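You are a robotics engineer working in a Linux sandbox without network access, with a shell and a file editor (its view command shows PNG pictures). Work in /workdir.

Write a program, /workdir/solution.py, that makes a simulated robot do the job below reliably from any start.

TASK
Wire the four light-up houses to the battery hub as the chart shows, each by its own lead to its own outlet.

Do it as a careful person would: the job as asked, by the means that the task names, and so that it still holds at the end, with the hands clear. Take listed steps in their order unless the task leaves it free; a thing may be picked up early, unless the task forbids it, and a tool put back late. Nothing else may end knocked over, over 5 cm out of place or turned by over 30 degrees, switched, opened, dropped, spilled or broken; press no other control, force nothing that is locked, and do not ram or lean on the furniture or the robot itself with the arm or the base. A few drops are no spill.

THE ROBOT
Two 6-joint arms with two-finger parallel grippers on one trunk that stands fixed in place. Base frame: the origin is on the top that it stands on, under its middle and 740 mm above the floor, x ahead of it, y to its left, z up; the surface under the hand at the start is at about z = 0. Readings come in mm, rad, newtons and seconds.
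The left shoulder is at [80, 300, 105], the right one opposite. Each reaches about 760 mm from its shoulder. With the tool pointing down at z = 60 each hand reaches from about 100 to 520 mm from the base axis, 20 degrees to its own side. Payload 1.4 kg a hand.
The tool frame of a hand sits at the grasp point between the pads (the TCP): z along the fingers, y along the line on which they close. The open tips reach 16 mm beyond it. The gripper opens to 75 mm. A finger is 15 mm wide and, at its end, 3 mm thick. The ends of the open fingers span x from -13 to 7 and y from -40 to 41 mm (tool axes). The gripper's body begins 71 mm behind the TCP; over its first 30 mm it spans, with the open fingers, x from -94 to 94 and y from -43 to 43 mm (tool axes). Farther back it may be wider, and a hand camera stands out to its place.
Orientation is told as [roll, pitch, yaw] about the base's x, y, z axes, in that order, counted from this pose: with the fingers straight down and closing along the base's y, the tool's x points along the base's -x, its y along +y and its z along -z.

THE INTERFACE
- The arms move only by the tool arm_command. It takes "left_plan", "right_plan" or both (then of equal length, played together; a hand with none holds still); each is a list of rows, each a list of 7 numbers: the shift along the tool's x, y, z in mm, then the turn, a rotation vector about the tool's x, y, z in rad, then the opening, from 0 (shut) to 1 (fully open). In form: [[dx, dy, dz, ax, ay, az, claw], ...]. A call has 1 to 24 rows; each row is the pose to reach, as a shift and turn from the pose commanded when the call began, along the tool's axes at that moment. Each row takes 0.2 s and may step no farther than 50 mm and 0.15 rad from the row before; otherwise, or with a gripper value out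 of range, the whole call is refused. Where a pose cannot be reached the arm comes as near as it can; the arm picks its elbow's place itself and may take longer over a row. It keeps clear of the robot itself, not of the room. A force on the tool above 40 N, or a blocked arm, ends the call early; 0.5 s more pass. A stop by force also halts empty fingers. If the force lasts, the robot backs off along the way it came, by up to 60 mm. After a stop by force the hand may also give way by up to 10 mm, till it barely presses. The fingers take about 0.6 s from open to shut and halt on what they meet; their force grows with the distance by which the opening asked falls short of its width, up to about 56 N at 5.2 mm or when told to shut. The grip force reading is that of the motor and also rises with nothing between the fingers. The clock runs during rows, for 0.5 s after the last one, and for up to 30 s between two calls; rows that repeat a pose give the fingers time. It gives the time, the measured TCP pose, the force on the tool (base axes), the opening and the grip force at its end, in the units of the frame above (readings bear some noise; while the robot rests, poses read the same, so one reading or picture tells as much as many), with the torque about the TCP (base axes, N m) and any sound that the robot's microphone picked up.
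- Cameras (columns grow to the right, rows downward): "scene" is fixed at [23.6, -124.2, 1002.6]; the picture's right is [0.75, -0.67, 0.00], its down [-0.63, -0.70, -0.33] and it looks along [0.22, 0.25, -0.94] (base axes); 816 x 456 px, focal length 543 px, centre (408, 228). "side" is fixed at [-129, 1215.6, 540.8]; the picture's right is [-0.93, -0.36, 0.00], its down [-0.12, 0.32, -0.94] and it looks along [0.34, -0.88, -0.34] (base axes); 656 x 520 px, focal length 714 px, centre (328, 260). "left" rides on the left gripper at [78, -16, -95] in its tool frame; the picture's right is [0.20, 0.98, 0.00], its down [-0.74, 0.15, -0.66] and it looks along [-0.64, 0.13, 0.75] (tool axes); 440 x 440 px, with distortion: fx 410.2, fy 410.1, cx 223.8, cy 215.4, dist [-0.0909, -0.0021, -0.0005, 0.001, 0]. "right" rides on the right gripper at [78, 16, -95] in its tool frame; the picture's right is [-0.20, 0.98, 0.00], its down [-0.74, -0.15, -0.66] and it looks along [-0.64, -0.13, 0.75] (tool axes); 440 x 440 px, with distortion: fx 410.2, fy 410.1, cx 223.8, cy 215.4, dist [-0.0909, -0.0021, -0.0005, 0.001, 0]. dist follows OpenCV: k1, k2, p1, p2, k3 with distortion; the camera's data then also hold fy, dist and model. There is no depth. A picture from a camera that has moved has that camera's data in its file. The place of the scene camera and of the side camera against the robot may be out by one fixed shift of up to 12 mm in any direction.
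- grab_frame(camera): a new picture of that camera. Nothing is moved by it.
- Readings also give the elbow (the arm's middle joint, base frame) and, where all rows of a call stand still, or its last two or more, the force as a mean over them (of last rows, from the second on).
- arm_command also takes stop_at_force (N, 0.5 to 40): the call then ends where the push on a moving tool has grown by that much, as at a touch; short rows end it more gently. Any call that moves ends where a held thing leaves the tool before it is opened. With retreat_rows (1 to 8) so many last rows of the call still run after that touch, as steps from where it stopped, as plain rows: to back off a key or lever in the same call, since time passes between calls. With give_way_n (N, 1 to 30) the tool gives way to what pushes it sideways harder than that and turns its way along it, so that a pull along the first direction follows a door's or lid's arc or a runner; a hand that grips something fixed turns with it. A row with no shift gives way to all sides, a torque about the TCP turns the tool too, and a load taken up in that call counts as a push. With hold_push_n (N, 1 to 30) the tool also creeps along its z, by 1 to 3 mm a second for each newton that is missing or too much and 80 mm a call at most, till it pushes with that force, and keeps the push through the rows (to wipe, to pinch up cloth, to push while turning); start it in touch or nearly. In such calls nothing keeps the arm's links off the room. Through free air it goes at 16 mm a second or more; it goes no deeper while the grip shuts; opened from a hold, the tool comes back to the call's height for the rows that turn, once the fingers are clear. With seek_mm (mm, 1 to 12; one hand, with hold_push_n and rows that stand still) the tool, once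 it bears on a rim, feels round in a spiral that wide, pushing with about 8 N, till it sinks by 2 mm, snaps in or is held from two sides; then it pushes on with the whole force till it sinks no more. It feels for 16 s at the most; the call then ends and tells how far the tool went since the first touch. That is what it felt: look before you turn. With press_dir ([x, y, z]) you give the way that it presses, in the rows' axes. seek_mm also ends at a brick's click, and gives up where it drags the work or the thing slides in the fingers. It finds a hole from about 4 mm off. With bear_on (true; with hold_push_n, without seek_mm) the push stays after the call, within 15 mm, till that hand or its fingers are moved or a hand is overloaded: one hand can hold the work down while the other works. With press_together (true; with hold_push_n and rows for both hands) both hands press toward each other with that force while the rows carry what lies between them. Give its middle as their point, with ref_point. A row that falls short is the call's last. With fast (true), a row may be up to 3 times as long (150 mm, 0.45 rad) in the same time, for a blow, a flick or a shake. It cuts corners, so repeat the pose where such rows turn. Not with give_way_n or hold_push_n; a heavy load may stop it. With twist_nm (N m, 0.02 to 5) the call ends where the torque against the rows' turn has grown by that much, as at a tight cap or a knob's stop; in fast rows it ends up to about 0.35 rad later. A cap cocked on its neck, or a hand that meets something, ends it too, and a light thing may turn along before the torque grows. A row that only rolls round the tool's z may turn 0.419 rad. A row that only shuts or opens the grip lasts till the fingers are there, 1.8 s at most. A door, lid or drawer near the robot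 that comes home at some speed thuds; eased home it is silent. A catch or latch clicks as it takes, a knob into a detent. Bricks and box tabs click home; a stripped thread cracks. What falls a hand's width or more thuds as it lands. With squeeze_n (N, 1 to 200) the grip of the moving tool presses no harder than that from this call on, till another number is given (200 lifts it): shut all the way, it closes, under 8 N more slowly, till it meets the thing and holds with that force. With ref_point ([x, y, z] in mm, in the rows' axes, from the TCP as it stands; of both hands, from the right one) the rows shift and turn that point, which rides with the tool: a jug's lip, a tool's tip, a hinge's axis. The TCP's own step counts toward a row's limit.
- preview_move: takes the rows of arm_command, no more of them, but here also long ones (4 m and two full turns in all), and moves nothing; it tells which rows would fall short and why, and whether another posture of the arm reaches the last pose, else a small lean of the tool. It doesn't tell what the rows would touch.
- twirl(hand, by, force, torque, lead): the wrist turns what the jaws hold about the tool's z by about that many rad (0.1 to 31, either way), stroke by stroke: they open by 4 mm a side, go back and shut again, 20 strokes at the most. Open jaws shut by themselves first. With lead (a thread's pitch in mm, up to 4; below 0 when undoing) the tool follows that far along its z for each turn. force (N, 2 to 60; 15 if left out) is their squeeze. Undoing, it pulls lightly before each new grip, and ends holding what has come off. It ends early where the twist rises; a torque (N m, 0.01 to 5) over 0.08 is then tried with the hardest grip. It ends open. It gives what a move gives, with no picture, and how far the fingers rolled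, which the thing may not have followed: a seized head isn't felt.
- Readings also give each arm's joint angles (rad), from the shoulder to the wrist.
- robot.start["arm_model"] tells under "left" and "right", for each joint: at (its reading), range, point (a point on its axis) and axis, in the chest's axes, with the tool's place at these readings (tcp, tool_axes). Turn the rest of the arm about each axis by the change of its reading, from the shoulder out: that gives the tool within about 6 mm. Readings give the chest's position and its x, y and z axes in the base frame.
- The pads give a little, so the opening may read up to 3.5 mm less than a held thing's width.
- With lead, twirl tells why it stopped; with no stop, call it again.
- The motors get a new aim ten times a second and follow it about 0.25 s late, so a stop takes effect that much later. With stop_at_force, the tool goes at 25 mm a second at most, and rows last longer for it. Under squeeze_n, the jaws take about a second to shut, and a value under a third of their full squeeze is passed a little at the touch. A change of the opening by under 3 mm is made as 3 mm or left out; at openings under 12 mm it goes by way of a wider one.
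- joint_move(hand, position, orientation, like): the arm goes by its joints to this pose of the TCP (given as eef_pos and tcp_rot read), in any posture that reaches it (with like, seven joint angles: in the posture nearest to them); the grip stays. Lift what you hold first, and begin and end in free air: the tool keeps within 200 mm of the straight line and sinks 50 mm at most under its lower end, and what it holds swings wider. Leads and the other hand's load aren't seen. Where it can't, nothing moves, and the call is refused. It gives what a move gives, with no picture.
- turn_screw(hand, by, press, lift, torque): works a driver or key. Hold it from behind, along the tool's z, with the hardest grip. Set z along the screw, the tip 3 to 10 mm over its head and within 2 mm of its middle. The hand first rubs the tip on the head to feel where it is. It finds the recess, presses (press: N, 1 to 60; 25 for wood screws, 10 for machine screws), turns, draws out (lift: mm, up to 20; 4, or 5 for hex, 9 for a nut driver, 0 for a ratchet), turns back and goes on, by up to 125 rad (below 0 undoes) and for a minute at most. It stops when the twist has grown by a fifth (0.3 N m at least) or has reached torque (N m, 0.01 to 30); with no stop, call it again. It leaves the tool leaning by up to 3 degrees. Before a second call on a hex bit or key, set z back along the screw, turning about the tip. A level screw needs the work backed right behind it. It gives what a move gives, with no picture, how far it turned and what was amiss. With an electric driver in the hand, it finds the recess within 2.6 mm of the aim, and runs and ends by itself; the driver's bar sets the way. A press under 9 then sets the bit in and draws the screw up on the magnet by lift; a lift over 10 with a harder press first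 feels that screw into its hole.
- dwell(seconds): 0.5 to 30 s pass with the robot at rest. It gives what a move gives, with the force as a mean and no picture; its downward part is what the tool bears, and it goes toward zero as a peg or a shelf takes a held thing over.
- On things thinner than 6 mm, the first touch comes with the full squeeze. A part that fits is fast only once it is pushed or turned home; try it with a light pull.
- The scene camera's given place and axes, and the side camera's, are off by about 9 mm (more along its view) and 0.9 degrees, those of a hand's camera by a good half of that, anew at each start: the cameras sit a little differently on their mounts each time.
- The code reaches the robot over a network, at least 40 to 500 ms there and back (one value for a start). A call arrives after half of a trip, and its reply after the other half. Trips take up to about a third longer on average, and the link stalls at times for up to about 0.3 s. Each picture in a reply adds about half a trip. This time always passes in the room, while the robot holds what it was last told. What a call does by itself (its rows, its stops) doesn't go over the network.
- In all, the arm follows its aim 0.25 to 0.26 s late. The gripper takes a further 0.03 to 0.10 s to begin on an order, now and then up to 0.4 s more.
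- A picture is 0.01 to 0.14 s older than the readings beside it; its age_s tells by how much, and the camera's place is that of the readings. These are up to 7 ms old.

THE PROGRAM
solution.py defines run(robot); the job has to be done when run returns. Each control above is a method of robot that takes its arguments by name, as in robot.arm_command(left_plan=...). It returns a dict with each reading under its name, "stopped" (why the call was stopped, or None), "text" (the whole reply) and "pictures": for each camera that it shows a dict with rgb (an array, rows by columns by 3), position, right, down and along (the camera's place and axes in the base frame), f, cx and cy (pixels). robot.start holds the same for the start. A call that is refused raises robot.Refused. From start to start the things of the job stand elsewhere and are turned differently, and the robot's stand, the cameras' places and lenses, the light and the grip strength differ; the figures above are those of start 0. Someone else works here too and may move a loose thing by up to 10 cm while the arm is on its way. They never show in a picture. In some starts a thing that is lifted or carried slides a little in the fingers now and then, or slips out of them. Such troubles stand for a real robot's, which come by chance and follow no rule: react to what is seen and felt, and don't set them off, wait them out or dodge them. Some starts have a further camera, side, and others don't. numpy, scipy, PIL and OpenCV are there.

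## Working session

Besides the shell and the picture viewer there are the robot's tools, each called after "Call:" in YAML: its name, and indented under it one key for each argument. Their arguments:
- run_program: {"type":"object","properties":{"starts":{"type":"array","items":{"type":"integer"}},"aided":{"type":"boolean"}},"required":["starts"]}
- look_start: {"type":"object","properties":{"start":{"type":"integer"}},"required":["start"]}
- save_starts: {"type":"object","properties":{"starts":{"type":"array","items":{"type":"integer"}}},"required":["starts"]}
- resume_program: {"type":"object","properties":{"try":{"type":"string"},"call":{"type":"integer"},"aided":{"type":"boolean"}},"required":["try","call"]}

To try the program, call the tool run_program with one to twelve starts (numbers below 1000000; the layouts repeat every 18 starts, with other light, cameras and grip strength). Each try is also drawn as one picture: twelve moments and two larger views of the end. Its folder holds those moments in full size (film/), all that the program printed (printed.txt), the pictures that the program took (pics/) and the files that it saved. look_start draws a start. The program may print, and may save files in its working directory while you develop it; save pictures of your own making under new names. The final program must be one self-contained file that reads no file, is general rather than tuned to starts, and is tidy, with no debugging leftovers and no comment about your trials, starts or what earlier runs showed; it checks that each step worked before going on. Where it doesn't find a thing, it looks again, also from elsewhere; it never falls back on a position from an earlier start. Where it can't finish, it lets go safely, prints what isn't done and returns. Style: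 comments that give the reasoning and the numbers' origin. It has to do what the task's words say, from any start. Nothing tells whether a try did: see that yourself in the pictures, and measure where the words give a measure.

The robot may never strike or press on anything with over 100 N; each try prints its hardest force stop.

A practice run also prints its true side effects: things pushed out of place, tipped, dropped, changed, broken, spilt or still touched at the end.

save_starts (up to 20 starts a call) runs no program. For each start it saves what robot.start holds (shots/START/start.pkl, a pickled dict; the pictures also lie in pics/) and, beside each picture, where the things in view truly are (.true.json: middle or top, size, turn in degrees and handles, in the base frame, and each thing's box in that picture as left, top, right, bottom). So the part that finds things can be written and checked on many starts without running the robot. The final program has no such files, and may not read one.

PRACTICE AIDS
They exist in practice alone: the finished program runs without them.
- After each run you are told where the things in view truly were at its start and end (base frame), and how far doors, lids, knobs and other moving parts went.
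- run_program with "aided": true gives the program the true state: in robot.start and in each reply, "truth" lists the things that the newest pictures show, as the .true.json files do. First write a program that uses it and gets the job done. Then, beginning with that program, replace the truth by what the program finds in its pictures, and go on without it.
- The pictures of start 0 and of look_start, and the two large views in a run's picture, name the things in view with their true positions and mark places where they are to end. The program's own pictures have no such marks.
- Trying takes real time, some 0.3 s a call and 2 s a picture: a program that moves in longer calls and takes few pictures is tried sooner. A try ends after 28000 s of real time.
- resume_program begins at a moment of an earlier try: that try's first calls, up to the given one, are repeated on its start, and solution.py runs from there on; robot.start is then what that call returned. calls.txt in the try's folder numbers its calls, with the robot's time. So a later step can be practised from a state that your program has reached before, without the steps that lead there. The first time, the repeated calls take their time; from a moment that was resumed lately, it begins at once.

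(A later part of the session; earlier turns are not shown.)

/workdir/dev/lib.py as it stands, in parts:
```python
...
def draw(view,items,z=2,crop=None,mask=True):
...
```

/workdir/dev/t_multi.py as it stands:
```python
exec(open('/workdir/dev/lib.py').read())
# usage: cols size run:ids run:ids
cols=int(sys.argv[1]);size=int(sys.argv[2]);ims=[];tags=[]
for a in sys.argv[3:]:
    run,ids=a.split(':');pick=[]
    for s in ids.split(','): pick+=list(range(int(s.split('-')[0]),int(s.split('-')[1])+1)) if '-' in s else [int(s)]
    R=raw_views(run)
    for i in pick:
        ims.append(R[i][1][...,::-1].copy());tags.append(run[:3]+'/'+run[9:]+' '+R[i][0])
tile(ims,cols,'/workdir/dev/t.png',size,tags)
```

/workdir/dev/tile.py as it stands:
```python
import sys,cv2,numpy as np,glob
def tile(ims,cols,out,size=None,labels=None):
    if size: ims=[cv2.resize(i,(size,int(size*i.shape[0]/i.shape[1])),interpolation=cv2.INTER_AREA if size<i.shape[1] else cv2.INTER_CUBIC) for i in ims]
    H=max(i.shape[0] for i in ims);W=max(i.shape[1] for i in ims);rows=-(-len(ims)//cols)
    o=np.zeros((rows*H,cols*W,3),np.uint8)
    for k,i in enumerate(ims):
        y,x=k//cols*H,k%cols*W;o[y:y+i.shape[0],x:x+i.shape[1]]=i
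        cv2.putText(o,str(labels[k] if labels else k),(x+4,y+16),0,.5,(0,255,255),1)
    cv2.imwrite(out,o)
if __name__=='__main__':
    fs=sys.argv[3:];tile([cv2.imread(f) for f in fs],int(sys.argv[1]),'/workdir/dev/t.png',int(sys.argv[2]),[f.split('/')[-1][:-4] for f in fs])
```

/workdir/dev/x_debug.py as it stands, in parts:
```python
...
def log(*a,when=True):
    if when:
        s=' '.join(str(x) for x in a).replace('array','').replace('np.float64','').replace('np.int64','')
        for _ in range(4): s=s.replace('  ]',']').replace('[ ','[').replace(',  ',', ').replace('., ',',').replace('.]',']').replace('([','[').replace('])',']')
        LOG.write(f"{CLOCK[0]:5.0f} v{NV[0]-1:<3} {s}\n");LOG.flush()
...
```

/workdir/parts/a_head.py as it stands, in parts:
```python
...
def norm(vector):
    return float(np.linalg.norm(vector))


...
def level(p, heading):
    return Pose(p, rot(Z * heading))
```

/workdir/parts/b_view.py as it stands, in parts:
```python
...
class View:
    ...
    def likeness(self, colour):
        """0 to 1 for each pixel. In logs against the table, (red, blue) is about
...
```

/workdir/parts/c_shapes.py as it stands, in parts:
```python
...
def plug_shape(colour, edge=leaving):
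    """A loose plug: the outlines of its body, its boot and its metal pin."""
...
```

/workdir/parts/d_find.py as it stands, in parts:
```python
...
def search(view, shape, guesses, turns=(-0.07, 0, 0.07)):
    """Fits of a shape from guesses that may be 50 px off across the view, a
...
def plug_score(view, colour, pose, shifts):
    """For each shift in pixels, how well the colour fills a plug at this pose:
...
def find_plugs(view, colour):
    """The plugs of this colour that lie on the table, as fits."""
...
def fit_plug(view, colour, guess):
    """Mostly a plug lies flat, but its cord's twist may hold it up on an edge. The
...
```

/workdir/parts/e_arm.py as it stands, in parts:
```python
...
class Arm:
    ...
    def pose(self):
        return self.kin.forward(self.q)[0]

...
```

Call:
resume_program:
  try: "033_start70"
  call: 686

```text
start 70: the program ran to its end; ended at 1816 s after 381 calls; force stops 1, the hardest at 40 N; side effects: none; picture: runs/036_start70/film.png
truly, at the start (base frame, mm): yellow lead middle [290.0, -161.0, 3.0]; yellow plug middle [185.0, -57.0, 8.0], turned -122.0 degrees; yellow plug middle [230.0, -43.0, 8.0], turned -122.0 degrees; white lead middle [302.0, 275.0, 2.0]; white plug middle [316.0, 126.0, 8.0], turned -54.0 degrees; white plug middle [345.0, 163.0, 8.0], turned -63.0 degrees; red lead middle [287.0, -201.0, 4.0]; red plug middle [321.0, -59.0, 8.0], turned -104.0 degrees; red plug middle [358.0, -89.0, 8.0], turned -121.0 degrees; blue lead middle [229.0, 335.0, 2.0]; blue plug middle [213.0, 189.0, 8.0], turned -91.0 degrees; blue plug middle [256.0, 206.0, 8.0], turned -94.0 degrees; tall turned pedestal middle [405.0, -355.0, 36.0], turned 0.0 degrees; lamp post middle [490.0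, -348.0, 41.0], turned 0.0 degrees; short turned pedestal middle [330.0, -365.0, 26.0], turned 0.0 degrees; gold deer middle [410.0, -442.0, 28.0], turned -95.0 degrees
truly, at the end (base frame, mm): yellow lead middle [340.0, 193.0, 17.0]; yellow plug middle [411.0, 400.0, 32.0], turned 25.0 degrees; yellow plug middle [411.0, 60.0, 32.0], turned 37.0 degrees; white lead middle [313.0, 113.0, 11.0]; white plug middle [411.0, -20.0, 32.0], turned -157.0 degrees; white plug middle [411.0, 300.0, 32.0], turned -139.0 degrees; red lead middle [334.0, 65.0, 18.0]; red plug middle [411.0, -60.0, 32.0], turned 82.0 degrees; red plug middle [411.0, 200.0, 32.0], turned -3.0 degrees; blue lead middle [346.0, -56.0, 17.0]; blue plug middle [411.0, 20.0, 32.0], turned -115.0 degrees; blue plug middle [411.0, -210.0, 32.0], turned 90.0 degrees; checked village house middle [250.0, -532.0, 53.0], turned -91.0 degrees; gingham village house middle [322.0, -532.0, 53.0], turned -94.0 degrees; snow roof middle [252.0, -395.0, 24.0], turned -87.0 degrees; short turned pedestal middle [330.0, -442.0, 26.0], turned 0.0 degrees
model given
setback: the blue plug is no longer where it was
setback: a cord holds the left hand back
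setback: the blue plug is no longer where it was
setback: the blue plug is no longer where it was
setback: a cord holds the left hand back
setback: the blue plug is no longer where it was
setback: the blue plug is no longer where it was
setback: the blue plug is no longer where it was
setback: the blue lead lies over its own plug
setback: the blue plug is no longer where it was
setback: the blue plug is no longer where it was
setback: the blue plug is no longer where it was
setback: the blue plug is no longer where it was
setback: the blue plug is no longer where it was
setback: a cord holds the left hand back
setback: the blue plug is not held well: the fingers are 0.0 mm apart
all eight plugs are home
```

```bash
cd /workdir && grep "CHOOSE\|gentle\|NOTE\|SETBACK\|pushed\| hold " runs/036_start70/log.txt | cut -c1-140 | head -70
```

```text
 1182 v0   NOTE seed [[426,407, 1], 1.0, 146)]
 1185 v1   NOTE seed [[412,295, 1], 1.0, 149)]
 1188 v2   NOTE seed [[411,196, 0], 0.99, 151)]
 1191 v3   NOTE seed [[410,-3, 3], 1.0, 120), [463,29,-7], 0.22, 360)]
 1194 v4   NOTE seed [[415,-4, 2], 1.0, 158)]
 1203 v5   NOTE seed [[424,-210, -1], 1.0, 144)]
 1207 v6   NOTE seed [[422, 1, 2], 1.0, 140)]
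 1210 v7   NOTE seed [[422,-2, 2], 1.0, 160)]
 1256 v16  NOTE orders [('br', 0.0), ('rb', 0.4)]
 1256 v16  CHOOSE blue [182. 143.  17] 121 right tilt 0.5 turned False lean 0 open 34 its house 2.6
 1271 v17  SETBACK the blue plug is no longer where it was
 1289 v23  NOTE no grip []
 1297 v25  CHOOSE cord blue end [278. 224.   3] at [272. 180.   3] to [180.  120.    7.5] left tilt 0.1 turned True lean 0 open 17
 1323 v31  NOTE pinched 2.8
 1330 v31  SETBACK a cord holds the left hand back
 1339 v32  CHOOSE blue [186. 121.  12] 106 right tilt 0.5 turned False lean 0 open 34 its house 3.0
 1354 v33  SETBACK the blue plug is no longer where it was
 1358 v34  CHOOSE blue [184. 129.  13] 140 right tilt 0.5 turned False lean 0 open 26 its house 3.1
 1363 v35  SETBACK the blue plug is no longer where it was
 1386 v42  CHOOSE cord blue end [222. 160.   3] at [279. 100.   3] to [300.  -60.    7.5] left tilt 0.3 turned True lean 0 open 17
 1413 v48  NOTE pinched 2.8
 1422 v48  SETBACK a cord holds the left hand back
 1431 v49  CHOOSE blue [192. 108.  13] 94 right tilt 0.5 turned False lean 0 open 26 its house 3.6
 1447 v50  SETBACK the blue plug is no longer where it was
 1451 v51  CHOOSE blue [191. 114.  14] 114 right tilt 0.5 turned False lean -0.3 open 26 its house 4.6
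 1457 v52  SETBACK the blue plug is no longer where it was
 1460 v53  CHOOSE blue [194. 112.   8] 95 right tilt 0.3 turned False lean 0.15 open 26 None 5.9
 1464 v54  SETBACK the blue plug is no longer where it was
 1467 v55  CHOOSE blue [196. 118.   3] 107 right tilt 0.5 turned False lean 0.15 open 26 its house 3.7
 1471 v56  SETBACK the blue lead lies over its own plug
 1471 v56  NOTE orders [('br', 0.0), ('rb', 1.2)]
 1471 v56  CHOOSE blue [188. 116.   8] 105 right tilt 0.5 turned False lean 0 open 34 None 4.6
 1474 v57  SETBACK the blue plug is no longer where it was
 1478 v58  CHOOSE blue [196. 119.   2] 103 right tilt 0.5 turned False lean 0 open 34 None 4.5
 1482 v59  SETBACK the blue plug is no longer where it was
 1485 v60  CHOOSE blue [194. 117.   4] 101 right tilt 0.5 turned False lean 0 open 34 None 4.5
 1488 v61  SETBACK the blue plug is no longer where it was
 1492 v62  CHOOSE blue [194. 116.   6] 102 right tilt 0.5 turned False lean 0 open 34 None 4.5
 1495 v63  SETBACK the blue plug is no longer where it was
 1499 v64  CHOOSE red [269. 322.   9] 37 left tilt 0.5 turned False lean 0 open 34 outlet 4 2.7
 1519 v67     gentle 14.7
 1522 v68      hold [0.8 0.  1. ] [0.2  2.  -0.1] w 14.0 known 0.31 best 0.99 84
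 1524 v69      hold [1.1 0.1 0.9] [-0.1  1.9 -0.1] w 14.0 known 1.0 best 1.0 83
 1541 v70      hold [0.9 0.2 0.7] [-0.8  1.3  0.5] w 14.0 known 0.98 best 0.99 83
 1565 v79     pushed 30
 1570 v81  NOTE orders [('b', 0.0)]
 1570 v81  CHOOSE blue [194. 117.   4] 101 right tilt 0.5 turned False lean 0 open 34 its house 2.5
 1586 v82  SETBACK the blue plug is no longer where it was
 1604 v88  NOTE no grip []
 1608 v89  CHOOSE cord blue end [327.  73.   3] at [278. 122.   3] to [180.  160.    7.5] left tilt 0.3 turned False lean 0 open 17
 1633 v95  NOTE pinched 1.8
 1641 v95  SETBACK a cord holds the left hand back
 1653 v96  CHOOSE blue [217.  41.  12] 122 right tilt 0.5 turned False lean 0 open 34 its house 3.7
 1682 v102    gentle 20.3
 1706 v110 NOTE leaned tilt 0.5 turned False lean 0.45 open 26 15.0
 1709 v111     hold [6.    0.2 -11.2] [1.2 -4.2  1.4] w 14.3 known 0.18 best 0.57 97
 1712 v112     hold [6.    0.4 -11.2] [7.4 -7.   3. ] w 14.3 known 0.5 best 0.62 106
 1724 v113     hold [5.8   0.8 -11.2] [13.8 -8.1  5.5] w 14.3 known 0.57 best 0.71 107
 1726 v114     hold [5.2   1.  -10.8] [16.7 -8.5  5.8] w 14.3 known 0.72 best 0.9 107
 1739 v120 NOTE missed [3.6  2.7 -0.1]
 1756 v128     hold [3.3   1.  -11.2] [14.1 -1.1  2.9] w 13.6 known 0.64 best 0.99 104
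 1759 v128    pushed 30
 1764 v129 SETBACK the blue plug is not held well: the fingers are 0.0 mm apart
 1800 v138     hold [-1.1 -0.1  1.4] [0.3 0.8 0.8] w 14.3 known 0.38 best 0.93 88
 1804 v139    pushed 30
```

```bash
cd /workdir && python3 dev/t_multi.py 4 330 036_start70:52,53,56,57,59,63,102,105,109,110,111,114; sed -n '/ v96 /,/ v131 /p' runs/036_start70/log.txt | grep -v sight | cut -c1-130 | head -100
```

```text
 1653 v96   hunt blue [300.  100.    7.5] True
 1653 v96     note blue [[217,41,12], 122, 0.98, 71)]
 1653 v96  CHOOSE blue [217.  41.  12] 122 right tilt 0.5 turned False lean 0 open 34 its house 3.7
 1660 v96    travel left 1 legs to [250. 470. 200] miss [0.3 0.  0.2]
 1669 v96    travel right 2 legs to [229.  22.  68] miss [0.1 -1.  -0.2]
 1669 v97     note blue [[219,42,12], 122, 0.96, 63)]
 1671 v98       fit [216.2  43.5  12.3] 122 0.96 74
 1671 v98     down 19 5 miss [4.1 -0.5 -0.4] [0.1  0.3 -0. ]
 1673 v99       fit [216.5  43.7  12.3] 122 0.97 75
 1673 v99     down 19.0 5 miss [4.2  0.8 -1. ] [0.2 0.4 0.2]
 1675 v100      fit [216.3  43.6  12.6] 122 0.97 76
 1675 v100    down 19.0 5 miss [2.4  0.8 -0.8] [0.1 0.4 0.2]
 1677 v101      fit [216.2  43.4  12.5] 122 0.92 78
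 1677 v101    down 0 5 miss [2.7 -0.8  1.3] [-0.5  0.1  0. ]
 1678 v102      fit [218.8  42.4  12.9] 121 0.92 77
 1678 v102    down 0 0 miss [-0.3 -1.6 -1.1] [0.1  0.3 -0.3]
 1682 v102    gentle 20.3
 1690 v103      fit [215.8  39.8  13.7] 122 0.96 75
 1690 v103    down 19 5 miss [3.1 1.5 3.1] [-0.4  0.   0.1]
 1692 v104      fit [214.5  41.2  14.2] 122 0.94 72
 1692 v104    down 19.0 5 miss [3.3 -0.3  0.4] [-0.2  0.   0. ]
 1694 v105      fit [212.3  42.4  14.3] 123 0.87 78
 1694 v105    down 0 5 miss [6.3 -0.8  1.6] [-0.6  5.6  0.7]
 1696 v106      fit [212.9  42.4  15. ] 123 0.93 78
 1696 v106    down 0.0 5 miss [3.8 0.5 1.5] [-0.2  3.1 -0.1]
 1698 v107      fit [212.2  42.5  14.4] 123 0.95 74
 1698 v107    down 0 0 miss [4.9  0.9 -0.3] [-0.1  1.2 -0.1]
 1700 v108      fit [213.   42.5  15.2] 123 0.94 74
 1700 v108    down 0.0 0 miss [3.1 -0.4 -0.1] [-0.1  0.7  0.4]
 1701 v109      fit [212.6  42.   14.9] 123 0.93 74
 1701 v109    down 0.0 0 miss [2.7  0.7 -1.1] [0.1 0.5 0.2]
 1703 v110      fit [212.7  41.9  15.1] 123 0.93 74
 1703 v110    down 0.0 0 miss [2.1  0.5 -1. ] [0.2 0.4 0.1]
 1706 v110 NOTE leaned tilt 0.5 turned False lean 0.45 open 26 15.0
 1709 v111     hold [6.    0.2 -11.2] [1.2 -4.2  1.4] w 14.3 known 0.18 best 0.57 97
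 1712 v112     hold [6.    0.4 -11.2] [7.4 -7.   3. ] w 14.3 known 0.5 best 0.62 106
 1724 v112   travel right 1 legs to [324. -208.  103] miss [-0.7 -0.   1. ]
 1724 v113     hold [5.8   0.8 -11.2] [13.8 -8.1  5.5] w 14.3 known 0.57 best 0.71 107
 1726 v114     hold [5.2   1.  -10.8] [16.7 -8.5  5.8] w 14.3 known 0.72 best 0.9 107
 1726 v114    tip [-22.2   4.1  36.6] [3.6 0.5 0.7]
 1728 v115    tip [-16.6  -3.4  -0.9] [0.3  0.7 -0.1]
 1730 v116    tip [-4.   2.8 -1.1] [0.3 -0.2 -0.3]
 1732 v117    tip [-6.8 -4.1 -1.4] [0.6 0.5 1.1]
 1734 v118    tip [-5.1 -2.1  0.8] [0.6  0.  -0.1]
 1735 v119    tip [-5.4  0.3 -0.2] [-0.1 -0.3 -1.3]
 1739 v120    tip [3.6  2.7 -0.1] [0.4 0.6 1.6]
 1739 v120 NOTE missed [3.6  2.7 -0.1]
 1741 v121    tip [-17.2  -1.5  -0.8] [0.6 -0.1  1.5]
 1744 v122    tip [-6.1  1.4 -0.9] [-0.4 -0.2 -0.8]
 1745 v123    tip [-5.3 -3.4  0.1] [0.4 -0.   1. ]
 1747 v124    tip [-4.2 -2.4  0.4] [0.2  0.3 -0.4]
 1749 v125    tip [-5.8 -0.6 -1. ] [-0.7  0.3 -1.3]
 1750 v126    tip [-5.7 -0.7  1.2] [0.6 0.  1.4]
 1752 v127    tip [-5.7 -1.5  0.2] [0.5 0.2 0.2]
 1756 v128     hold [3.3   1.  -11.2] [14.1 -1.1  2.9] w 13.6 known 0.64 best 0.99 104
 1756 v128    tip [4.9 -0.9 -0.6] [-2.8  6.9 -3.5]
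 1759 v128    pushed 30
 1764 v129 SETBACK the blue plug is not held well: the fingers are 0.0 mm apart
 1766 v129   travel right 1 legs to [389. -211.  136] miss [1.5 0.8 0.5]
 1766 v130   inspect blue its house [-5.4  1.5 -0.7] [-2.6  0.1 -5.5] support 0.84 85 inside 1.0
 1770 v130   travel right 1 legs to [374.   1. 132] miss [-2.3  2.6 -0.9]
```

View /workdir/dev/t.png

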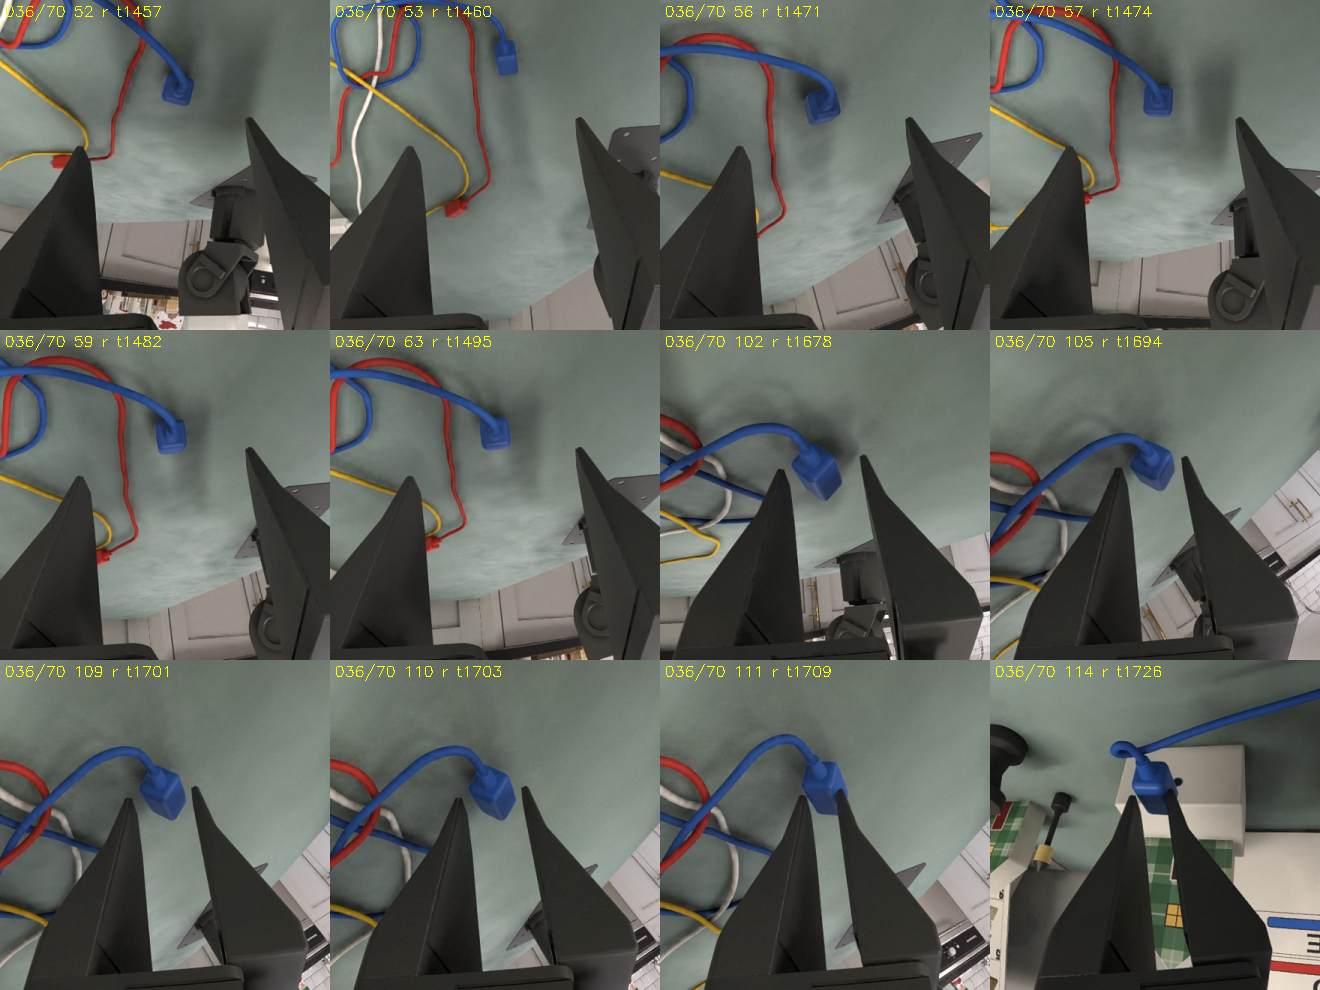

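```bash
cd /workdir && cat > dev/t_false.py <<'EOF'
import glob,re,sys,numpy as np
num=lambda s:[float(x) for x in re.findall(r'-?\d+\.?\d*',s)]
ids=[]
for r in [r for a in sys.argv[1:] for r in sorted(glob.glob(f'/workdir/runs/{a}_*'))]:
    L=open(r+'/log.txt').read().splitlines();last=None;pend=None;out=[]
    for l in L:
        t=l.split(None,2)
        if t[2].startswith('CHOOSE') and 'cord' not in t[2]:
            c=t[2].split()[1];p=np.array(num(t[2])[:3])
            if pend and pend[0]==c and np.linalg.norm(p[:2]-pend[1][:2])<14: out.append(f"{c[0]}{pend[2]}")
            pend=None;last=(c,p)
        if 'no longer' in t[2] and last: pend=(*last,t[1][1:])
    if out: print(r.split('/')[-1],*out)
EOF
python3 dev/t_false.py 028 030 031 032 033 036; python3 - <<'EOF'
import glob,re,numpy as np
num=lambda s:[float(x) for x in re.findall(r'-?\d+\.?\d*',s)]
H=[]
for r in sorted(glob.glob('/workdir/runs/03[0-3]*')):
    ch=None
    for l in open(r+'/log.txt'):
        if 'CHOOSE' in l: ch=l;first=True
        if ' hold [' in l and ch and first and 'tilt 0.5 turned False' in ch and 'None' not in ch:
            H.append(num(l[l.index('hold'):])[:6]+[float(re.search(r'lean (\S+)',ch).group(1))]);first=False
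H=np.array(H);print(len(H));np.set_printoptions(suppress=True,precision=1,linewidth=150)
print(np.percentile(H,[0,1,5,50,95,99,100],axis=0));print(H[np.argsort(H[:,2])[:10]])
EOF
```

```text
028_start16 r226 r229
028_start40 y111 y113
031_start53 b209
031_start56 w161
031_start58 r214
031_start60 w45 w47 w49
033_start70 r165 b203 b205
033_start71 b147
033_start76 w45 b205 b207 b225
036_start70 b33 b50 b52 b54 b57 b59 b61
313
[[-11.1  -0.3  -6.   -3.5 -11.7  -2.2  -0.3]
 [ -5.3  -0.2  -4.5  -2.5  -5.3  -0.9  -0.3]
 [ -3.2  -0.1  -2.4  -1.6  -1.4  -0.7   0. ]
 [ -0.4   0.    0.5  -0.2   0.3   0.1   0. ]
 [  2.    0.1   2.3   1.7   3.4   0.9   0.1]
 [  4.1   0.2   2.8   2.7   6.    1.7   0.3]
 [  7.3   0.2   3.5   4.1   9.4   3.3   0.3]]
[[-1.9  0.  -6.  -0.4  1.8  0.6  0.3]
 [ 4.5  0.1 -4.8 -2.9 -3.4  3.3  0. ]
 [ 2.6 -0.2 -4.6 -3.4  1.3  0.6  0.3]
 [ 0.9 -0.3 -4.5 -3.5 -0.7  0.2  0.1]
 [ 7.3  0.  -4.2  0.3  9.4 -0.   0.1]
 [ 0.3  0.1 -3.9  4.1 -5.9  1.7 -0.1]
 [-4.5  0.1 -3.8  1.4  0.7 -0.1  0. ]
 [ 1.3  0.1 -3.4  2.7  1.7 -0.2  0. ]
 [-1.  -0.  -3.2 -0.2  1.1 -0.4  0.3]
 [ 1.1 -0.1 -3.1  3.8  3.  -2.2 -0.3]]
```

```bash
cd /workdir && python3 dev/t_multi.py 5 264 028_start16:226,229 028_start40:111,113 031_start53:209 031_start56:161 031_start58:214 031_start60:45,47 033_start70:165,203,205 033_start71:147 033_start76:45,205,207,225 036_start70:33,50,54; cat dev/t_multi.py
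```

```text
exec(open('/workdir/dev/lib.py').read())
# usage: cols size run:ids run:ids
cols=int(sys.argv[1]);size=int(sys.argv[2]);ims=[];tags=[]
for a in sys.argv[3:]:
    run,ids=a.split(':');pick=[]
    for s in ids.split(','): pick+=list(range(int(s.split('-')[0]),int(s.split('-')[1])+1)) if '-' in s else [int(s)]
    R=raw_views(run)
    for i in pick:
        ims.append(R[i][1][...,::-1].copy());tags.append(run[:3]+'/'+run[9:]+' '+R[i][0])
tile(ims,cols,'/workdir/dev/t.png',size,tags)
```

View /workdir/dev/t.png

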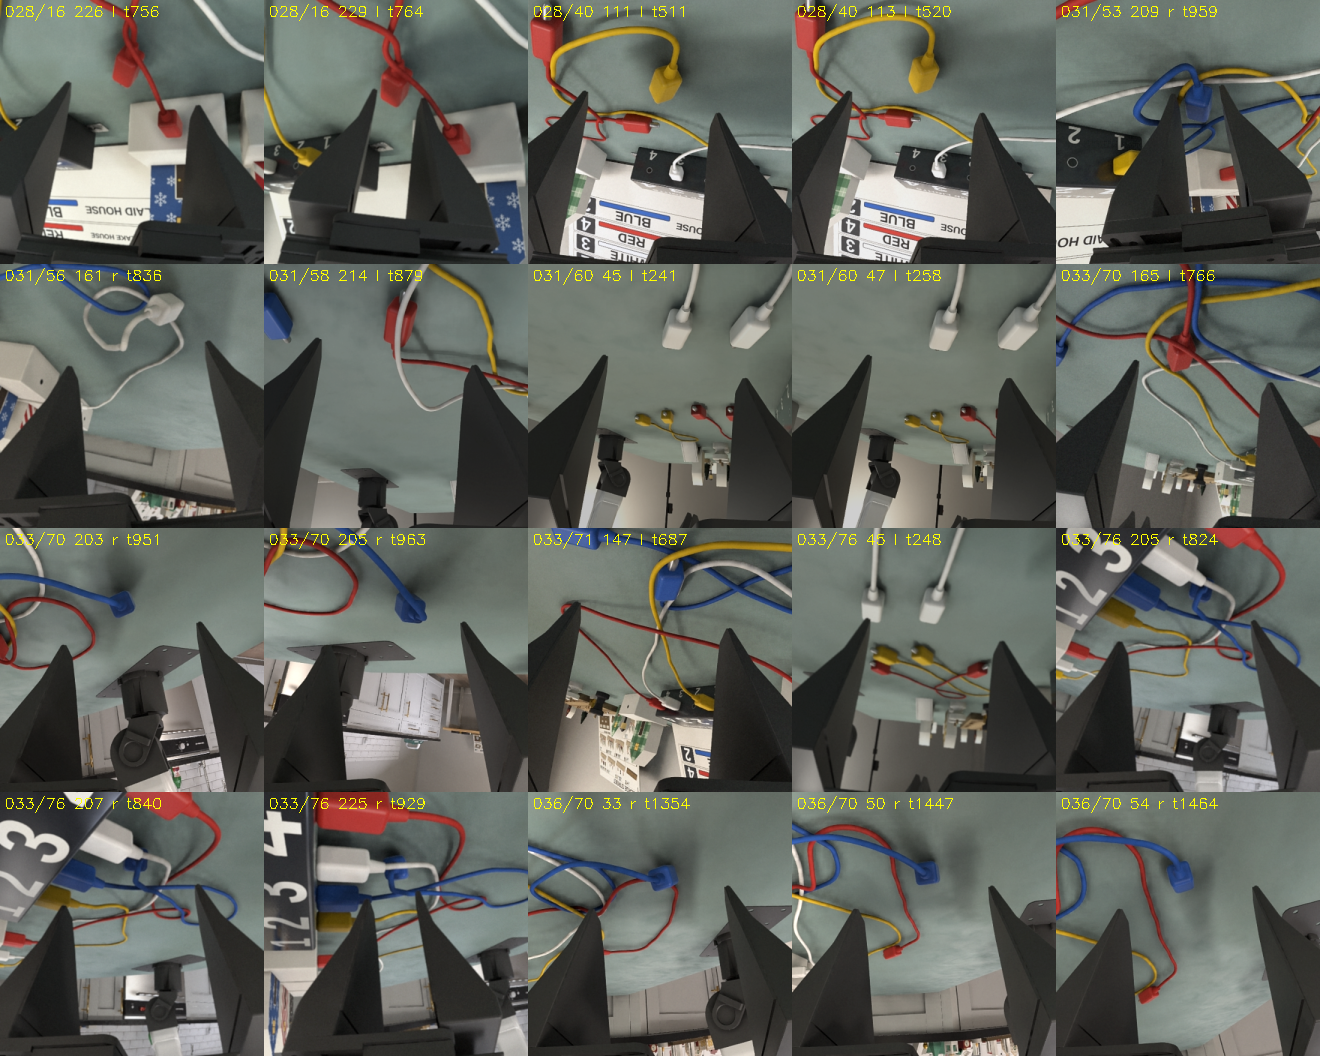

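```bash
cd /workdir && sed -n 20,60p dev/lib.py; sed -n '/ v44 /,/ v50 /p' runs/031_start60/log.txt | cut -c1-140 | head -24; sed -n '/ v44 /,/ v47 /p' runs/033_start76/log.txt | cut -c1-140 | head -12; sed -n 1,304p parts/b_view.py
```

```text
    im=cv2.resize(im,None,fx=z,fy=z,interpolation=cv2.INTER_CUBIC)
    for q,o in pts: cv2.circle(im,tuple(((q-lo+.5)*z).astype(int).tolist()),1,(0,255,0) if o else (255,0,255),-1)
    return im
def joint_cal(items,make,params,free,iters=4,reach=2.5):
    """items: [view,pose,extra]; refine poses and the shape's parameters together"""
    for it in range(iters):
        H=np.zeros((len(free),len(free)));b=np.zeros(len(free));sup=[]
        for item in items:
            v,pose,ex=item;sh=make(ex,**params);fit=fit_shape(v,sh,pose,spread_of([50,50,50,.1,.1,.1]),(reach,2));item[1]=pose=fit.pose;sup.append(fit.support)
            P,n,t,tr,g=find_edges(v,sh(v,pose),pose,reach);W=pose.at(P);uv=v.project(W);m=((uv-t)*n).sum(1)
            G=np.stack([((v.project(W+.1*e)-uv)*n).sum(1)/.1 for e in (X,Y,Z)],1);G=np.c_[G,np.cross(W-pose.p,G)]
            D=[]
            for k in free:
                g2=make(ex,**dict(params,**{k:params[k]+.1}))(v,pose);d=np.zeros(len(P))
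                for gi,(P2,n2,_) in enumerate(g2):
                    s=g==gi
                    if not s.any() or not len(P2): continue
                    u2=v.project(pose.at(P2));j=(np.linalg.norm(uv[s][:,None]-u2,axis=2)+20*(1-n[s]@n2.T)).argmin(1)
                    d[s]=np.clip(((u2[j]-uv[s])*(n[s]+n2[j])/2).sum(1)/.1,-8,8)
                D.append(d)
            D=np.array(D).T;w=tr/(1+(m/.6)**2);A=G.T@(G*w[:,None])+np.diag([1e-4]*3+[50]*3);B=G.T@(D*w[:,None]);Ai=np.linalg.inv(A)
            H+=D.T@(D*w[:,None])-B.T@Ai@B;b+=D.T@(w*m)-B.T@Ai@(G.T@(w*m))
        st=-np.linalg.solve(H+np.eye(len(free))*.5,b)
        for k,s in zip(free,st): params[k]=round(float(params[k]+np.clip(s,-1,1)),2)
        print(params,'support',np.round(np.mean(sup),3),np.round(np.min(sup),2))
    return params
def load_run(pattern,tag=None):
    out=[]
    for f in sorted(glob.glob('/workdir/runs/'+pattern+'/pics.pkl')):
        for p in pickle.load(open(f,'rb')):
            p['run']=f.split('/')[-2]
            if tag is None or p['tag']==tag: out.append(p)
    return out
EYES={}
def view_of(p):
    key=(p['run'],p['side']);mount=Pose(*p['mount'])
    if key not in EYES:
        EYES[key]=find_camera(loadpic(f'/workdir/runs/{key[0]}/pics/000_{key[1]}.png'),mount,75.)
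        if EYES[key] is None:
            q=[q for q in load_run(p['run'],'finger') if q['side']==p['side']][0];EYES[key]=find_camera(q,mount,q['width']);print('start picture failed',key)
    tool=camera_pose(p)@mount.inv();v=View(p,tool@EYES[key]);v.tool=tool;v.width=p['width']
  223 v44     note red [[331,-57, 7], 99, 0.95, 69), [377,-68, 8], 99, 0.82, 62)]
  223 v44     note yellow [[278,-83, 9], 85, 0.97, 77), [230,-103, 9], 101, 0.82, 64)]
  223 v44  CHOOSE white [346. 135.   9] -117 left tilt 0.5 turned False lean 0 open 34 its house 1.0
  233 v44    travel right 2 legs to [250. -470.  200] miss [-0.8 -0.6 -0.2]
  241 v44    travel left 2 legs to [357. 155.  64] miss [0.3  0.5 -1.7]
  241 v45     note red [[331,-69, 7], 99, 0.81, 32)]
  241 v45     note white [[393,128, 8], -118, 0.73, 87)]
  241 v45  SETBACK the white plug is no longer where it was
  249 v45    travel left 1 legs to [304. 139. 142] miss [-0.9  0.9  0.3]
  249 v46   hunt white [340.  140.    7.5] True
  249 v46     note white [[346,136, 8], -119, 0.89, 74), [392,130, 7], -119, 0.89, 63)]
  249 v46  CHOOSE white [346. 136.   8] -119 left tilt 0.5 turned False lean 0 open 34 its house 0.8
  258 v46    travel left 1 legs to [357. 156.  63] miss [-0.5 -1.2 -1.5]
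  258 v47     note red [[331,-67, 7], 99, 0.84, 33)]
  258 v47     note white [[393,129, 7], -118, 0.73, 91)]
  258 v47  SETBACK the white plug is no longer where it was
  263 v47    travel left 1 legs to [325. 172. 142] miss [0.1 0.7 1.3]
  263 v48   hunt white [340.  140.    7.5] True
  263 v48     note white [[347,134, 7], -117, 0.82, 78), [394,128, 6], -118, 0.79, 71)]
  263 v48  CHOOSE white [347. 134.   7] -117 left tilt 0.5 turned False lean 0 open 34 its house 1.3
  268 v48    travel left 1 legs to [357. 154.  62] miss [-0.9 -1.3 -2.4]
  268 v49     note red [[331,-67, 7], 100, 0.84, 34)]
  268 v49     note white [[394,129, 8], -118, 0.77, 92)]
  268 v49  SETBACK the white plug is no longer where it was
  230 v44     note red [[203,-102, 8], 114, 0.98, 73)]
  230 v44     note yellow [[267,-35, 5], 117, 0.97, 60), [221,-49, 7], 123, 0.9, 57)]
  230 v44  CHOOSE white [280.  73.   6] -103 left tilt 0.5 turned False lean 0 open 34 its house 1.6
  240 v44    travel right 2 legs to [250. -470.  200] miss [0.4 -3.3 -0.4]
  248 v44    travel left 2 legs to [286.  95.  61] miss [-0.4  0.9 -0.2]
  248 v45     note red [[332,-86, 4], 64, 0.87, 38), [196,-123, 3], 114, 0.75, 33)]
  248 v45     note yellow [[219,-51, 8], 124, 0.9, 51), [264,-40, 8], 115, 0.89, 40)]
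  248 v45     note white [[231,59, 7], -105, 0.62, 52)]
  248 v45  SETBACK the white plug is no longer where it was
  254 v45    travel left 1 legs to [250.  87. 138] miss [0.6  0.  -0.3]
  254 v46   hunt white [280.   80.    7.5] True
  254 v46     note yellow [[262,-42, 8], 116, 0.75, 45)]

# ---------------------------------------------------------------- pictures

def sample(image, uv):
    """The image's values at the pixel places uv (any shape, last axis 2)."""
    uv = np.asarray(uv, np.float32)
    grid = uv.reshape(-1, uv.shape[-2] if uv.ndim > 1 else 1, 2)
    out = cv2.remap(image, grid[..., 0], grid[..., 1], cv2.INTER_LINEAR,
                    borderMode=cv2.BORDER_CONSTANT, borderValue=0)
    return out.reshape(uv.shape[:-1] + image.shape[2:])


def ramp(value, low, high):
    return np.clip((value - low) / (high - low), 0, 1)


def camera_pose(picture):
    u, _, v = np.linalg.svd(np.array([picture[k] for k in ("right", "down", "along")], float))
    return Pose(picture["position"], (u @ v).T)


class View:
    """One picture with its camera; colours are told against the green table,
    which takes out each camera's brightness and colour cast."""

    def __init__(self, picture, pose=None):
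        self.pose = pose or camera_pose(picture)
        self.f = np.array([picture["f"], picture.get("fy", picture["f"])], float)
        self.c = np.array([picture["cx"], picture["cy"]], float) - 0.5
        self.dist = np.array(picture.get("dist", np.zeros(5)), float)
        self.rgb = np.asarray(picture["rgb"], np.float32)[..., :3]
        self.free = np.zeros(self.rgb.shape[:2], np.float32)    # 0 where hidden
        self.free[2:-2, 2:-2] = 1
        log = np.log(cv2.GaussianBlur(self.rgb, (0, 0), 0.8) + 4)
        red, blue, light = log[..., 0] - log[..., 1], log[..., 2] - log[..., 1], log[..., 1]
        # The table is the commonest mid-bright colour that lacks red.
        table = (red > -0.3) & (red < -0.045) & (abs(blue + 0.04) < 0.13) & (light > 4.1)
        grid = np.moveaxis(np.mgrid[:table.shape[1]:20, :table.shape[0]:20], 0, -1)
        table &= cv2.resize(self.on_level(grid, 0)[..., 0].T, table.shape[::-1]) < 500      # not the wall behind it
        if table.sum() > 500:
            tone = [np.median(v[table]) for v in (red, blue, light)]
        else:
            tone = [-0.1, -0.04, 4.8]
        self.red, self.blue, self.light = red - tone[0], blue - tone[1], light - tone[2]
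        self.rgb = self.rgb * np.float32(125 / np.exp(tone[2]))
        self.maps, self.slopes = {}, None       # worked out when first needed
        # Of a hand's view: the arm, its joint angles, the tool's pose, and the view with the fingers not hidden.
        self.arm = self.q = self.tool = self.whole = None

    def project(self, points):
        local = (np.asarray(points, float) - self.pose.p) @ self.pose.R
        depth = np.maximum(local[..., 2], 1)
        x, y = local[..., 0] / depth, local[..., 1] / depth
        k1, k2, p1, p2, k3 = self.dist
        r = np.minimum(x * x + y * y, 1.5)
        gain = 1 + r * (k1 + r * (k2 + r * k3))
        return np.stack([x * gain + 2 * p1 * x * y + p2 * (r + 2 * x * x),
                         y * gain + 2 * p2 * x * y + p1 * (r + 2 * y * y)], -1) * self.f + self.c

    def ray(self, uv):
        lens = np.array([[self.f[0], 0, self.c[0]], [0, self.f[1], self.c[1]], [0, 0, 1]])
        flat = cv2.undistortPoints(np.asarray(uv, float).reshape(-1, 1, 2), lens, self.dist)[:, 0]
        return (np.c_[flat, np.ones(len(flat))] @ self.pose.R.T).reshape(np.shape(uv)[:-1] + (3,))

    def on_level(self, uv, z):
        """Where the rays through uv meet the height z."""
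        ray = self.ray(uv)
        return self.pose.p + ray * (z - self.pose.p[2]) / np.minimum(ray[..., 2:], -0.02)

    def scale(self, point):
        """Pixels per mm at a point."""
        return self.f[0] / max((point - self.pose.p) @ self.pose.R[:, 2], 1)

    def sees(self, points):
        return sample(self.free, self.project(points)) > 0.9

    def hiding(self, parts, margin):
        """This view without what lies behind these convex parts."""
        view = copy.copy(self)
        view.free, view.slopes = self.free.copy(), None
        for part in parts:
            hull = cv2.convexHull(np.clip(self.project(part), -3000, 3000).round().astype(np.int32))
            cv2.fillConvexPoly(view.free, hull, 0)
            cv2.polylines(view.free, [hull], True, 0, 2 * margin)
        return view

    def strands(self, colour):
        """The likeness for cords. The table may look white in the hand's shadow, but
        a white cord is lighter than what lies round it."""
        if colour != "white":
            return self.likeness(colour)
        if "strands" not in self.maps:
            self.maps["strands"] = self.likeness(colour) * ramp(self.light - cv2.blur(self.light, (41, 41)), 0.03, 0.15)
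        return self.maps["strands"]

    def likeness(self, colour):
        """0 to 1 for each pixel. In logs against the table, (red, blue) is about
        (1.2, -0.1) for red, (0.35, -1.3) for yellow, (-0.4, 0.6) for blue and
        (0.15, 0) for white, in light and in shade."""
        if colour not in self.maps:
            red, blue, light = self.red, self.blue, self.light
            if colour == "red":
                like = ramp(red, 0.4, 0.8) * ramp(blue, -0.9, -0.6)
            elif colour == "yellow":
                like = ramp(blue, -0.4, -0.8) * ramp(red, 0.9, 0.7)
            elif colour == "blue":
                like = ramp(blue, 0.18, 0.4) * ramp(red, 0.05, -0.1)
            else:
                like = (ramp(red + 0.12 * np.clip(light, 0, 1), 0.04, 0.11) * ramp(red, 0.42, 0.3)
                        * ramp(abs(blue), 0.28, 0.17) * ramp(light, -0.6, -0.35))
            self.maps[colour] = like.astype(np.float32)
        return self.maps[colour]


# ---------------------------------------------------------------- fitting a shape to edges
# A shape gives, for a view and a pose, groups of (points in its own frame,
# their normals in the picture, a scorer). A scorer rates each step of the
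# profiles that run along the normals, half a pixel apart.

def slope(profile, order=1):
    return gaussian_filter1d(profile, 1.4, axis=1, order=order, mode="nearest") * 2 ** order


def contrast(view, uv):
    return np.linalg.norm(slope(sample(view.rgb, uv)), axis=2) / 1.7


def darker(view, uv):
    change = slope(sample(view.rgb, uv))
    return np.linalg.norm(change, axis=2) / 1.7 * (change @ [1, 0.5, 0.5] < 0)


def thin_line(view, uv):
    return np.maximum(-slope(sample(view.rgb, uv).mean(axis=2), 2), 0)


def leaving(colour):
    """Scores edges at which this colour ends."""
    def scorer(view, uv):
        like = sample(view.likeness(colour), uv)
        drop = -gaussian_filter1d(like, 3.0, axis=1, order=1, mode="nearest") * 7.5
        return contrast(view, uv) * ramp(drop, 0.05, 0.6)
    return scorer


def bounding(colour):
    """Scores any edge, but rather one that has this colour on its inner side:
    in the hand's shadow a plug may lose its colour."""
    def scorer(view, uv):
        like = sample(view.likeness(colour), uv)
        inner, outer = (like[:, np.clip(np.arange(like.shape[1]) + k, 0, like.shape[1] - 1)] for k in (-5, 5))
        return contrast(view, uv) * (0.4 + 0.3 * inner + 0.5 * ramp(inner - outer, 0, 0.6))
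    return scorer


class Lines:
    """Printed or moulded edges: segments (from, to, a direction to the dark side)."""

    def __init__(self, segments, scorer=darker, gap=1.5):
        rows = []
        for a, b, dark in segments:
            a, b = np.array(a, float), np.array(b, float)
            count = max(1, round(norm(b - a) / gap))
            rows += [(a + (b - a) * (k + 0.5) / count, (b - a) / norm(b - a), dark) for k in range(count)]
        self.points, self.along, self.dark = (np.array(v, float) for v in zip(*rows))
        self.scorer = scorer

    def __call__(self, view, pose):
        uv, ahead, aside = (view.project(pose.at(self.points + 0.2 * v)) for v in (0, self.along, self.dark))
        normal = (ahead - uv)[:, ::-1] * [1, -1]
        normal /= np.linalg.norm(normal, axis=1, keepdims=True) + 1e-9
        normal *= np.sign(((aside - uv) * normal).sum(axis=1, keepdims=True))
        return self.points, normal, self.scorer


def loop(corners, facing):
    """The segments of a closed outline, light inside if it runs anticlockwise
    as seen from the side that it faces."""
    corners = np.asarray(corners, float)
    return [(a, b, np.cross(b - a, facing) / norm(b - a)) for a, b in zip(corners, np.roll(corners, -1, axis=0))]


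def silhouette(view, pose, part, gap=2.5, behind=()):
    """Points and normals along the outline of a convex part, without those
    that fall on the parts named in behind."""
    def hull(vertices):
        uv = view.project(pose.at(vertices)).astype(np.float32)
        order = cv2.convexHull(uv, returnPoints=False)[:, 0]
        order = np.r_[order, order[0]]
        return uv[order].astype(float), vertices[order]

    def normals(uv):
        normal = np.diff(uv, axis=0)[:, ::-1] * [1, -1]
        return normal / (np.linalg.norm(normal, axis=1, keepdims=True) + 1e-9)

    uv, vertices = hull(part)
    length = np.r_[0, np.cumsum(np.linalg.norm(np.diff(uv, axis=0), axis=1) + 1e-9)]
    steps = np.arange(length[-1] * 1e-4, length[-1], max(gap, length[-1] / 400))
    side = np.searchsorted(length, steps) - 1
    share = ((steps - length[side]) / np.diff(length)[side])[:, None]
    points = vertices[side] + share * (vertices[side + 1] - vertices[side])
    places = uv[side] + share * (uv[side + 1] - uv[side])
    keep = np.ones(len(steps), bool)
    for other in behind:
        rim = hull(other)[0]
        out = normals(rim)
        keep &= (places @ out.T - (rim[:-1] * out).sum(axis=1)).max(axis=1) > 1.5
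    return points[keep], normals(uv)[side][keep]


def find_edges(view, groups, pose, reach):
    """For each visible point of a shape: the best edge within reach pixels."""
    steps = np.arange(-reach - 3, reach + 3.1, 0.5)
    found = []
    for number, (points, normal, scorer) in enumerate(groups):
        uv = view.project(pose.at(points))
        seen = sample(view.free, uv) > 0.9 if len(uv) else np.zeros(0, bool)
        if not seen.any():
            continue
        points, normal, uv = points[seen], normal[seen], uv[seen]
        path = uv[:, None] + steps[:, None] * normal[:, None]
        beside = 0.6 * normal[:, None, ::-1] * [1, -1]
        score = (scorer(view, path + beside) + scorer(view, path - beside)) / 2
        peak = (score >= np.roll(score, 1, 1)) & (score >= np.roll(score, -1, 1)) & (abs(steps) <= reach)
        rating = np.sqrt(score) * peak * sample(view.free, path) * np.exp(-0.5 * (steps / reach) ** 2)
        rows, best = np.arange(len(uv)), rating.argmax(axis=1).clip(1, len(steps) - 2)
        a, b, c = (score[rows, best + k] for k in (-1, 0, 1))
        offset = steps[best] + 0.5 * np.clip((a - c) / (2 * (a - 2 * b + c) - 1e-9), -1, 1)
        # Grain makes slopes of up to 2 grey levels a pixel.
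        trust = ramp(b, 1.5, 5) * (rating[rows, best] > 0)
        found.append((points, normal, uv + offset[:, None] * normal, trust, np.full(len(uv), number)))
    return [np.concatenate(v) for v in zip(*found)] if found else None


class Fit:
    """A fitted pose. count: visible points; support: the share of them that lie
    on an edge; shares: the same for each group; spread: the pose's covariance."""

    def __init__(self, pose, count=0, support=0.0, shares=None, spread=None):
        self.pose, self.count, self.support = pose, count, support
        self.shares, self.spread = shares or {}, spread
        # Of a loose plug: its merit from 0 to 1, its pose end for end, and how much worse that fits.
        self.rating, self.reverse, self.sureness = 0.0, None, 0.0


def spread_of(errors, axes=np.eye(3)):
    """The covariance of a pose with these standard errors (3 shifts, 3 turns)."""
    frame = np.kron(np.eye(2), axes)
    return frame @ np.diag(np.square(errors)) @ frame.T


def fit_shape(view, shape, guess, spread, reaches=(6, 4, 3, 2, 2), begin=None):
    """Robust least squares on the edges, weighed against a guess and its spread."""
    prior = np.linalg.inv(spread)
    pose = begin or guess
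    for reach in reaches:
        found = find_edges(view, shape(view, pose), pose, reach)
        if found is None:
            return Fit(guess)
        points, normal, target, trust, group = found
        for _ in range(4):
            world = pose.at(points)
            uv = view.project(world)
            miss = ((uv - target) * normal).sum(axis=1)
            gain = np.stack([((view.project(world + 0.1 * e) - uv) * normal).sum(axis=1) / 0.1
                             for e in (X, Y, Z)], axis=1)
            gain = np.c_[gain, np.cross(world - pose.p, gain)]
            # Neighbouring points err alike, so each counts as if 0.7 px off.
            weight = trust / (1 + (miss / (0.3 * reach)) ** 2) / 0.7 ** 2
            info = gain.T @ (gain * weight[:, None]) + prior
            astray = np.r_[pose.p - guess.p, rotvec(pose.R @ guess.R.T)]
            step = -np.linalg.solve(info, gain.T @ (weight * miss) + prior @ astray)
            pose = Pose(pose.p + step[:3], rot(step[3:]) @ pose.R)
    good = trust * (abs(miss) < 1.0)
    shares = {int(g): float(good[group == g].mean()) for g in np.unique(group)}
    return Fit(pose, len(good), float(good.mean()), shares, np.linalg.inv(info))


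def slide(view, shape, pose, radius, step=2):
    """Slides a shape's light-to-dark edges over the picture by up to radius
    pixels. Gives the best score and the shift in pixels."""
    if view.slopes is None:
        grey = cv2.GaussianBlur(np.log(view.rgb @ np.float32([0.6, 0.3, 0.1]) + 25), (0, 0), 1.3)
        dx, dy = cv2.Sobel(grey, -1, 1, 0) / 8, cv2.Sobel(grey, -1, 0, 1) / 8
        size = np.hypot(dx, dy) + 1e-6
        layers = []
        for angle in np.arange(12) * np.pi / 6:
            agree = ramp(-(dx * np.cos(angle) + dy * np.sin(angle)) / size, 0.6, 0.9)
            layer = (ramp(size, 0.008, 0.04) * agree * view.free).astype(np.float32)
            layers.append(np.pad(cv2.GaussianBlur(cv2.dilate(layer, np.ones((3, 3))), (0, 0), 1.0), 1))
        view.slopes = np.array(layers)
    layers = view.slopes
    groups = [g for g in shape(view, pose) if g[2] is not thin_line]
    points, normal = (np.concatenate([g[k] for g in groups]) for k in (0, 1))
    every = max(1, len(points) // 150)
    uv = view.project(pose.at(points[::every])).round().astype(int) + 1
    layer = np.round(np.arctan2(normal[::every, 1], normal[::every, 0]) * 6 / np.pi).astype(int) % 12
    shifts = np.arange(-radius, radius + 1, step)
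    cols = np.clip(uv[:, 0, None] + shifts, 0, layers.shape[2] - 1)
    rows = np.clip(uv[:, 1, None] + shifts, 0, layers.shape[1] - 1)
    score = layers[layer[:, None, None], rows[:, :, None], cols[:, None, :]].mean(axis=0)
    row, col = np.unravel_index(score.argmax(), score.shape)
    return float(score[row, col]), np.array([shifts[col], shifts[row]], float)
```

```bash
cd /workdir && sed -n 60,90p dev/lib.py; cat > dev/t_miss.py <<'EOF'
exec(open('/workdir/dev/lib.py').read())
ims=[]
for run,i,c,p,h in [('031_start60',45,'white',[346,135,8],-118),('033_start76',45,'white',[280,73,7],-103),('033_start76',45,'white',[231,59,7],-105)]:
    v=get_view(run,i)
    f=fit_plug(v,c,level(p,np.radians(h)))
    print(run,i,f.pose.p,f.rating,f.support,f.count,plug_score(v,c,f.pose,np.zeros((1,2))),[(g.pose.p.round(),round(g.rating,2)) for g in find_plugs(v,c)])
    ims+=[draw(v,[(plug_shape(c,bounding),f.pose)],1),cv2.cvtColor(np.uint8(v.likeness(c)*255),cv2.COLOR_GRAY2BGR)]
tile(ims[:4],4,'/workdir/dev/t.png',330)
EOF
grep -n "^def " dev/lib.py
```

```text
    tool=camera_pose(p)@mount.inv();v=View(p,tool@EYES[key]);v.tool=tool;v.width=p['width']
    w0=v;v=v.hiding([tool.at(q) for q in finger_parts(v.width)+[FINGER_RAILS]],2);v.whole=w0
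    return v
COL=['red','yellow','blue','white']
def log(*a,when=True): pass
def raw_views(run):
    f=open(f'/workdir/runs/{run}/views.pkl','rb');out=[]
    while True:
        try: x=pickle.load(f)
        except Exception: return out
        out+=x if isinstance(x,list) else [x]
def load_views(run,pick=None):
    out=[];R=raw_views(run)
    for tag,rgb,cp,cR,tp,tR,f,c,dist,w in (R if pick is None else [R[i] for i in pick if i<len(R)]):
        v=View(dict(rgb=rgb,f=f[0],fy=f[1],cx=c[0]+.5,cy=c[1]+.5,dist=dist),Pose(cp,cR));v.tool=Pose(tp,tR);v.width=w;v.tag=tag
        w0=v;v=v.hiding([v.tool.at(q) for q in finger_parts(w)+[FINGER_RAILS]],2);v.whole=w0;out.append(v)
    return out
def sheet(run,cols=4,pick=None,size=None):
    V=load_views(run,pick)
    tile([v.rgb.clip(0,255).astype(np.uint8)[...,::-1].copy() for v in V],cols,'/workdir/dev/t.png',size,[v.tag for v in V])
6:def loadpic(f):
8:def tool_of(r,side): return Pose(r[side+'_eef_pos'],Rotation.from_euler('xyz',r[side+'_tcp_rot']).as_matrix()@TOOL_DOWN)
9:def draw(view,items,z=2,crop=None,mask=True):
23:def joint_cal(items,make,params,free,iters=4,reach=2.5):
46:def load_run(pattern,tag=None):
54:def view_of(p):
64:def log(*a,when=True): pass
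65:def raw_views(run):
71:def load_views(run,pick=None):
77:def sheet(run,cols=4,pick=None,size=None):
```

```bash
cd /workdir && sed -i 's/v=get_view(run,i)/v=load_views(run,[i])[0]/' dev/t_miss.py && python3 dev/t_miss.py
```

```text
031_start60 45 [347.1  134.87   8.6 ] 0.6870545 0.8544114828109741 71 [0.52] [(array([343., 118.,  -2.]), np.float32(0.55)), (array([393., 128.,   8.]), np.float32(0.73))]
033_start76 45 [277.38  63.32   6.91] 0.70144475 0.7569177150726318 60 [0.65] [(array([277.,  63.,   7.]), np.float32(0.71)), (array([231.,  59.,   7.]), np.float32(0.62)), (array([ 457., -174.,    8.]), np.float32(0.65))]
033_start76 45 [231.37  59.02   7.16] 0.6162669 0.6843315958976746 50 [0.55] [(array([277.,  63.,   7.]), np.float32(0.71)), (array([231.,  59.,   7.]), np.float32(0.62)), (array([ 457., -174.,    8.]), np.float32(0.65))]
```

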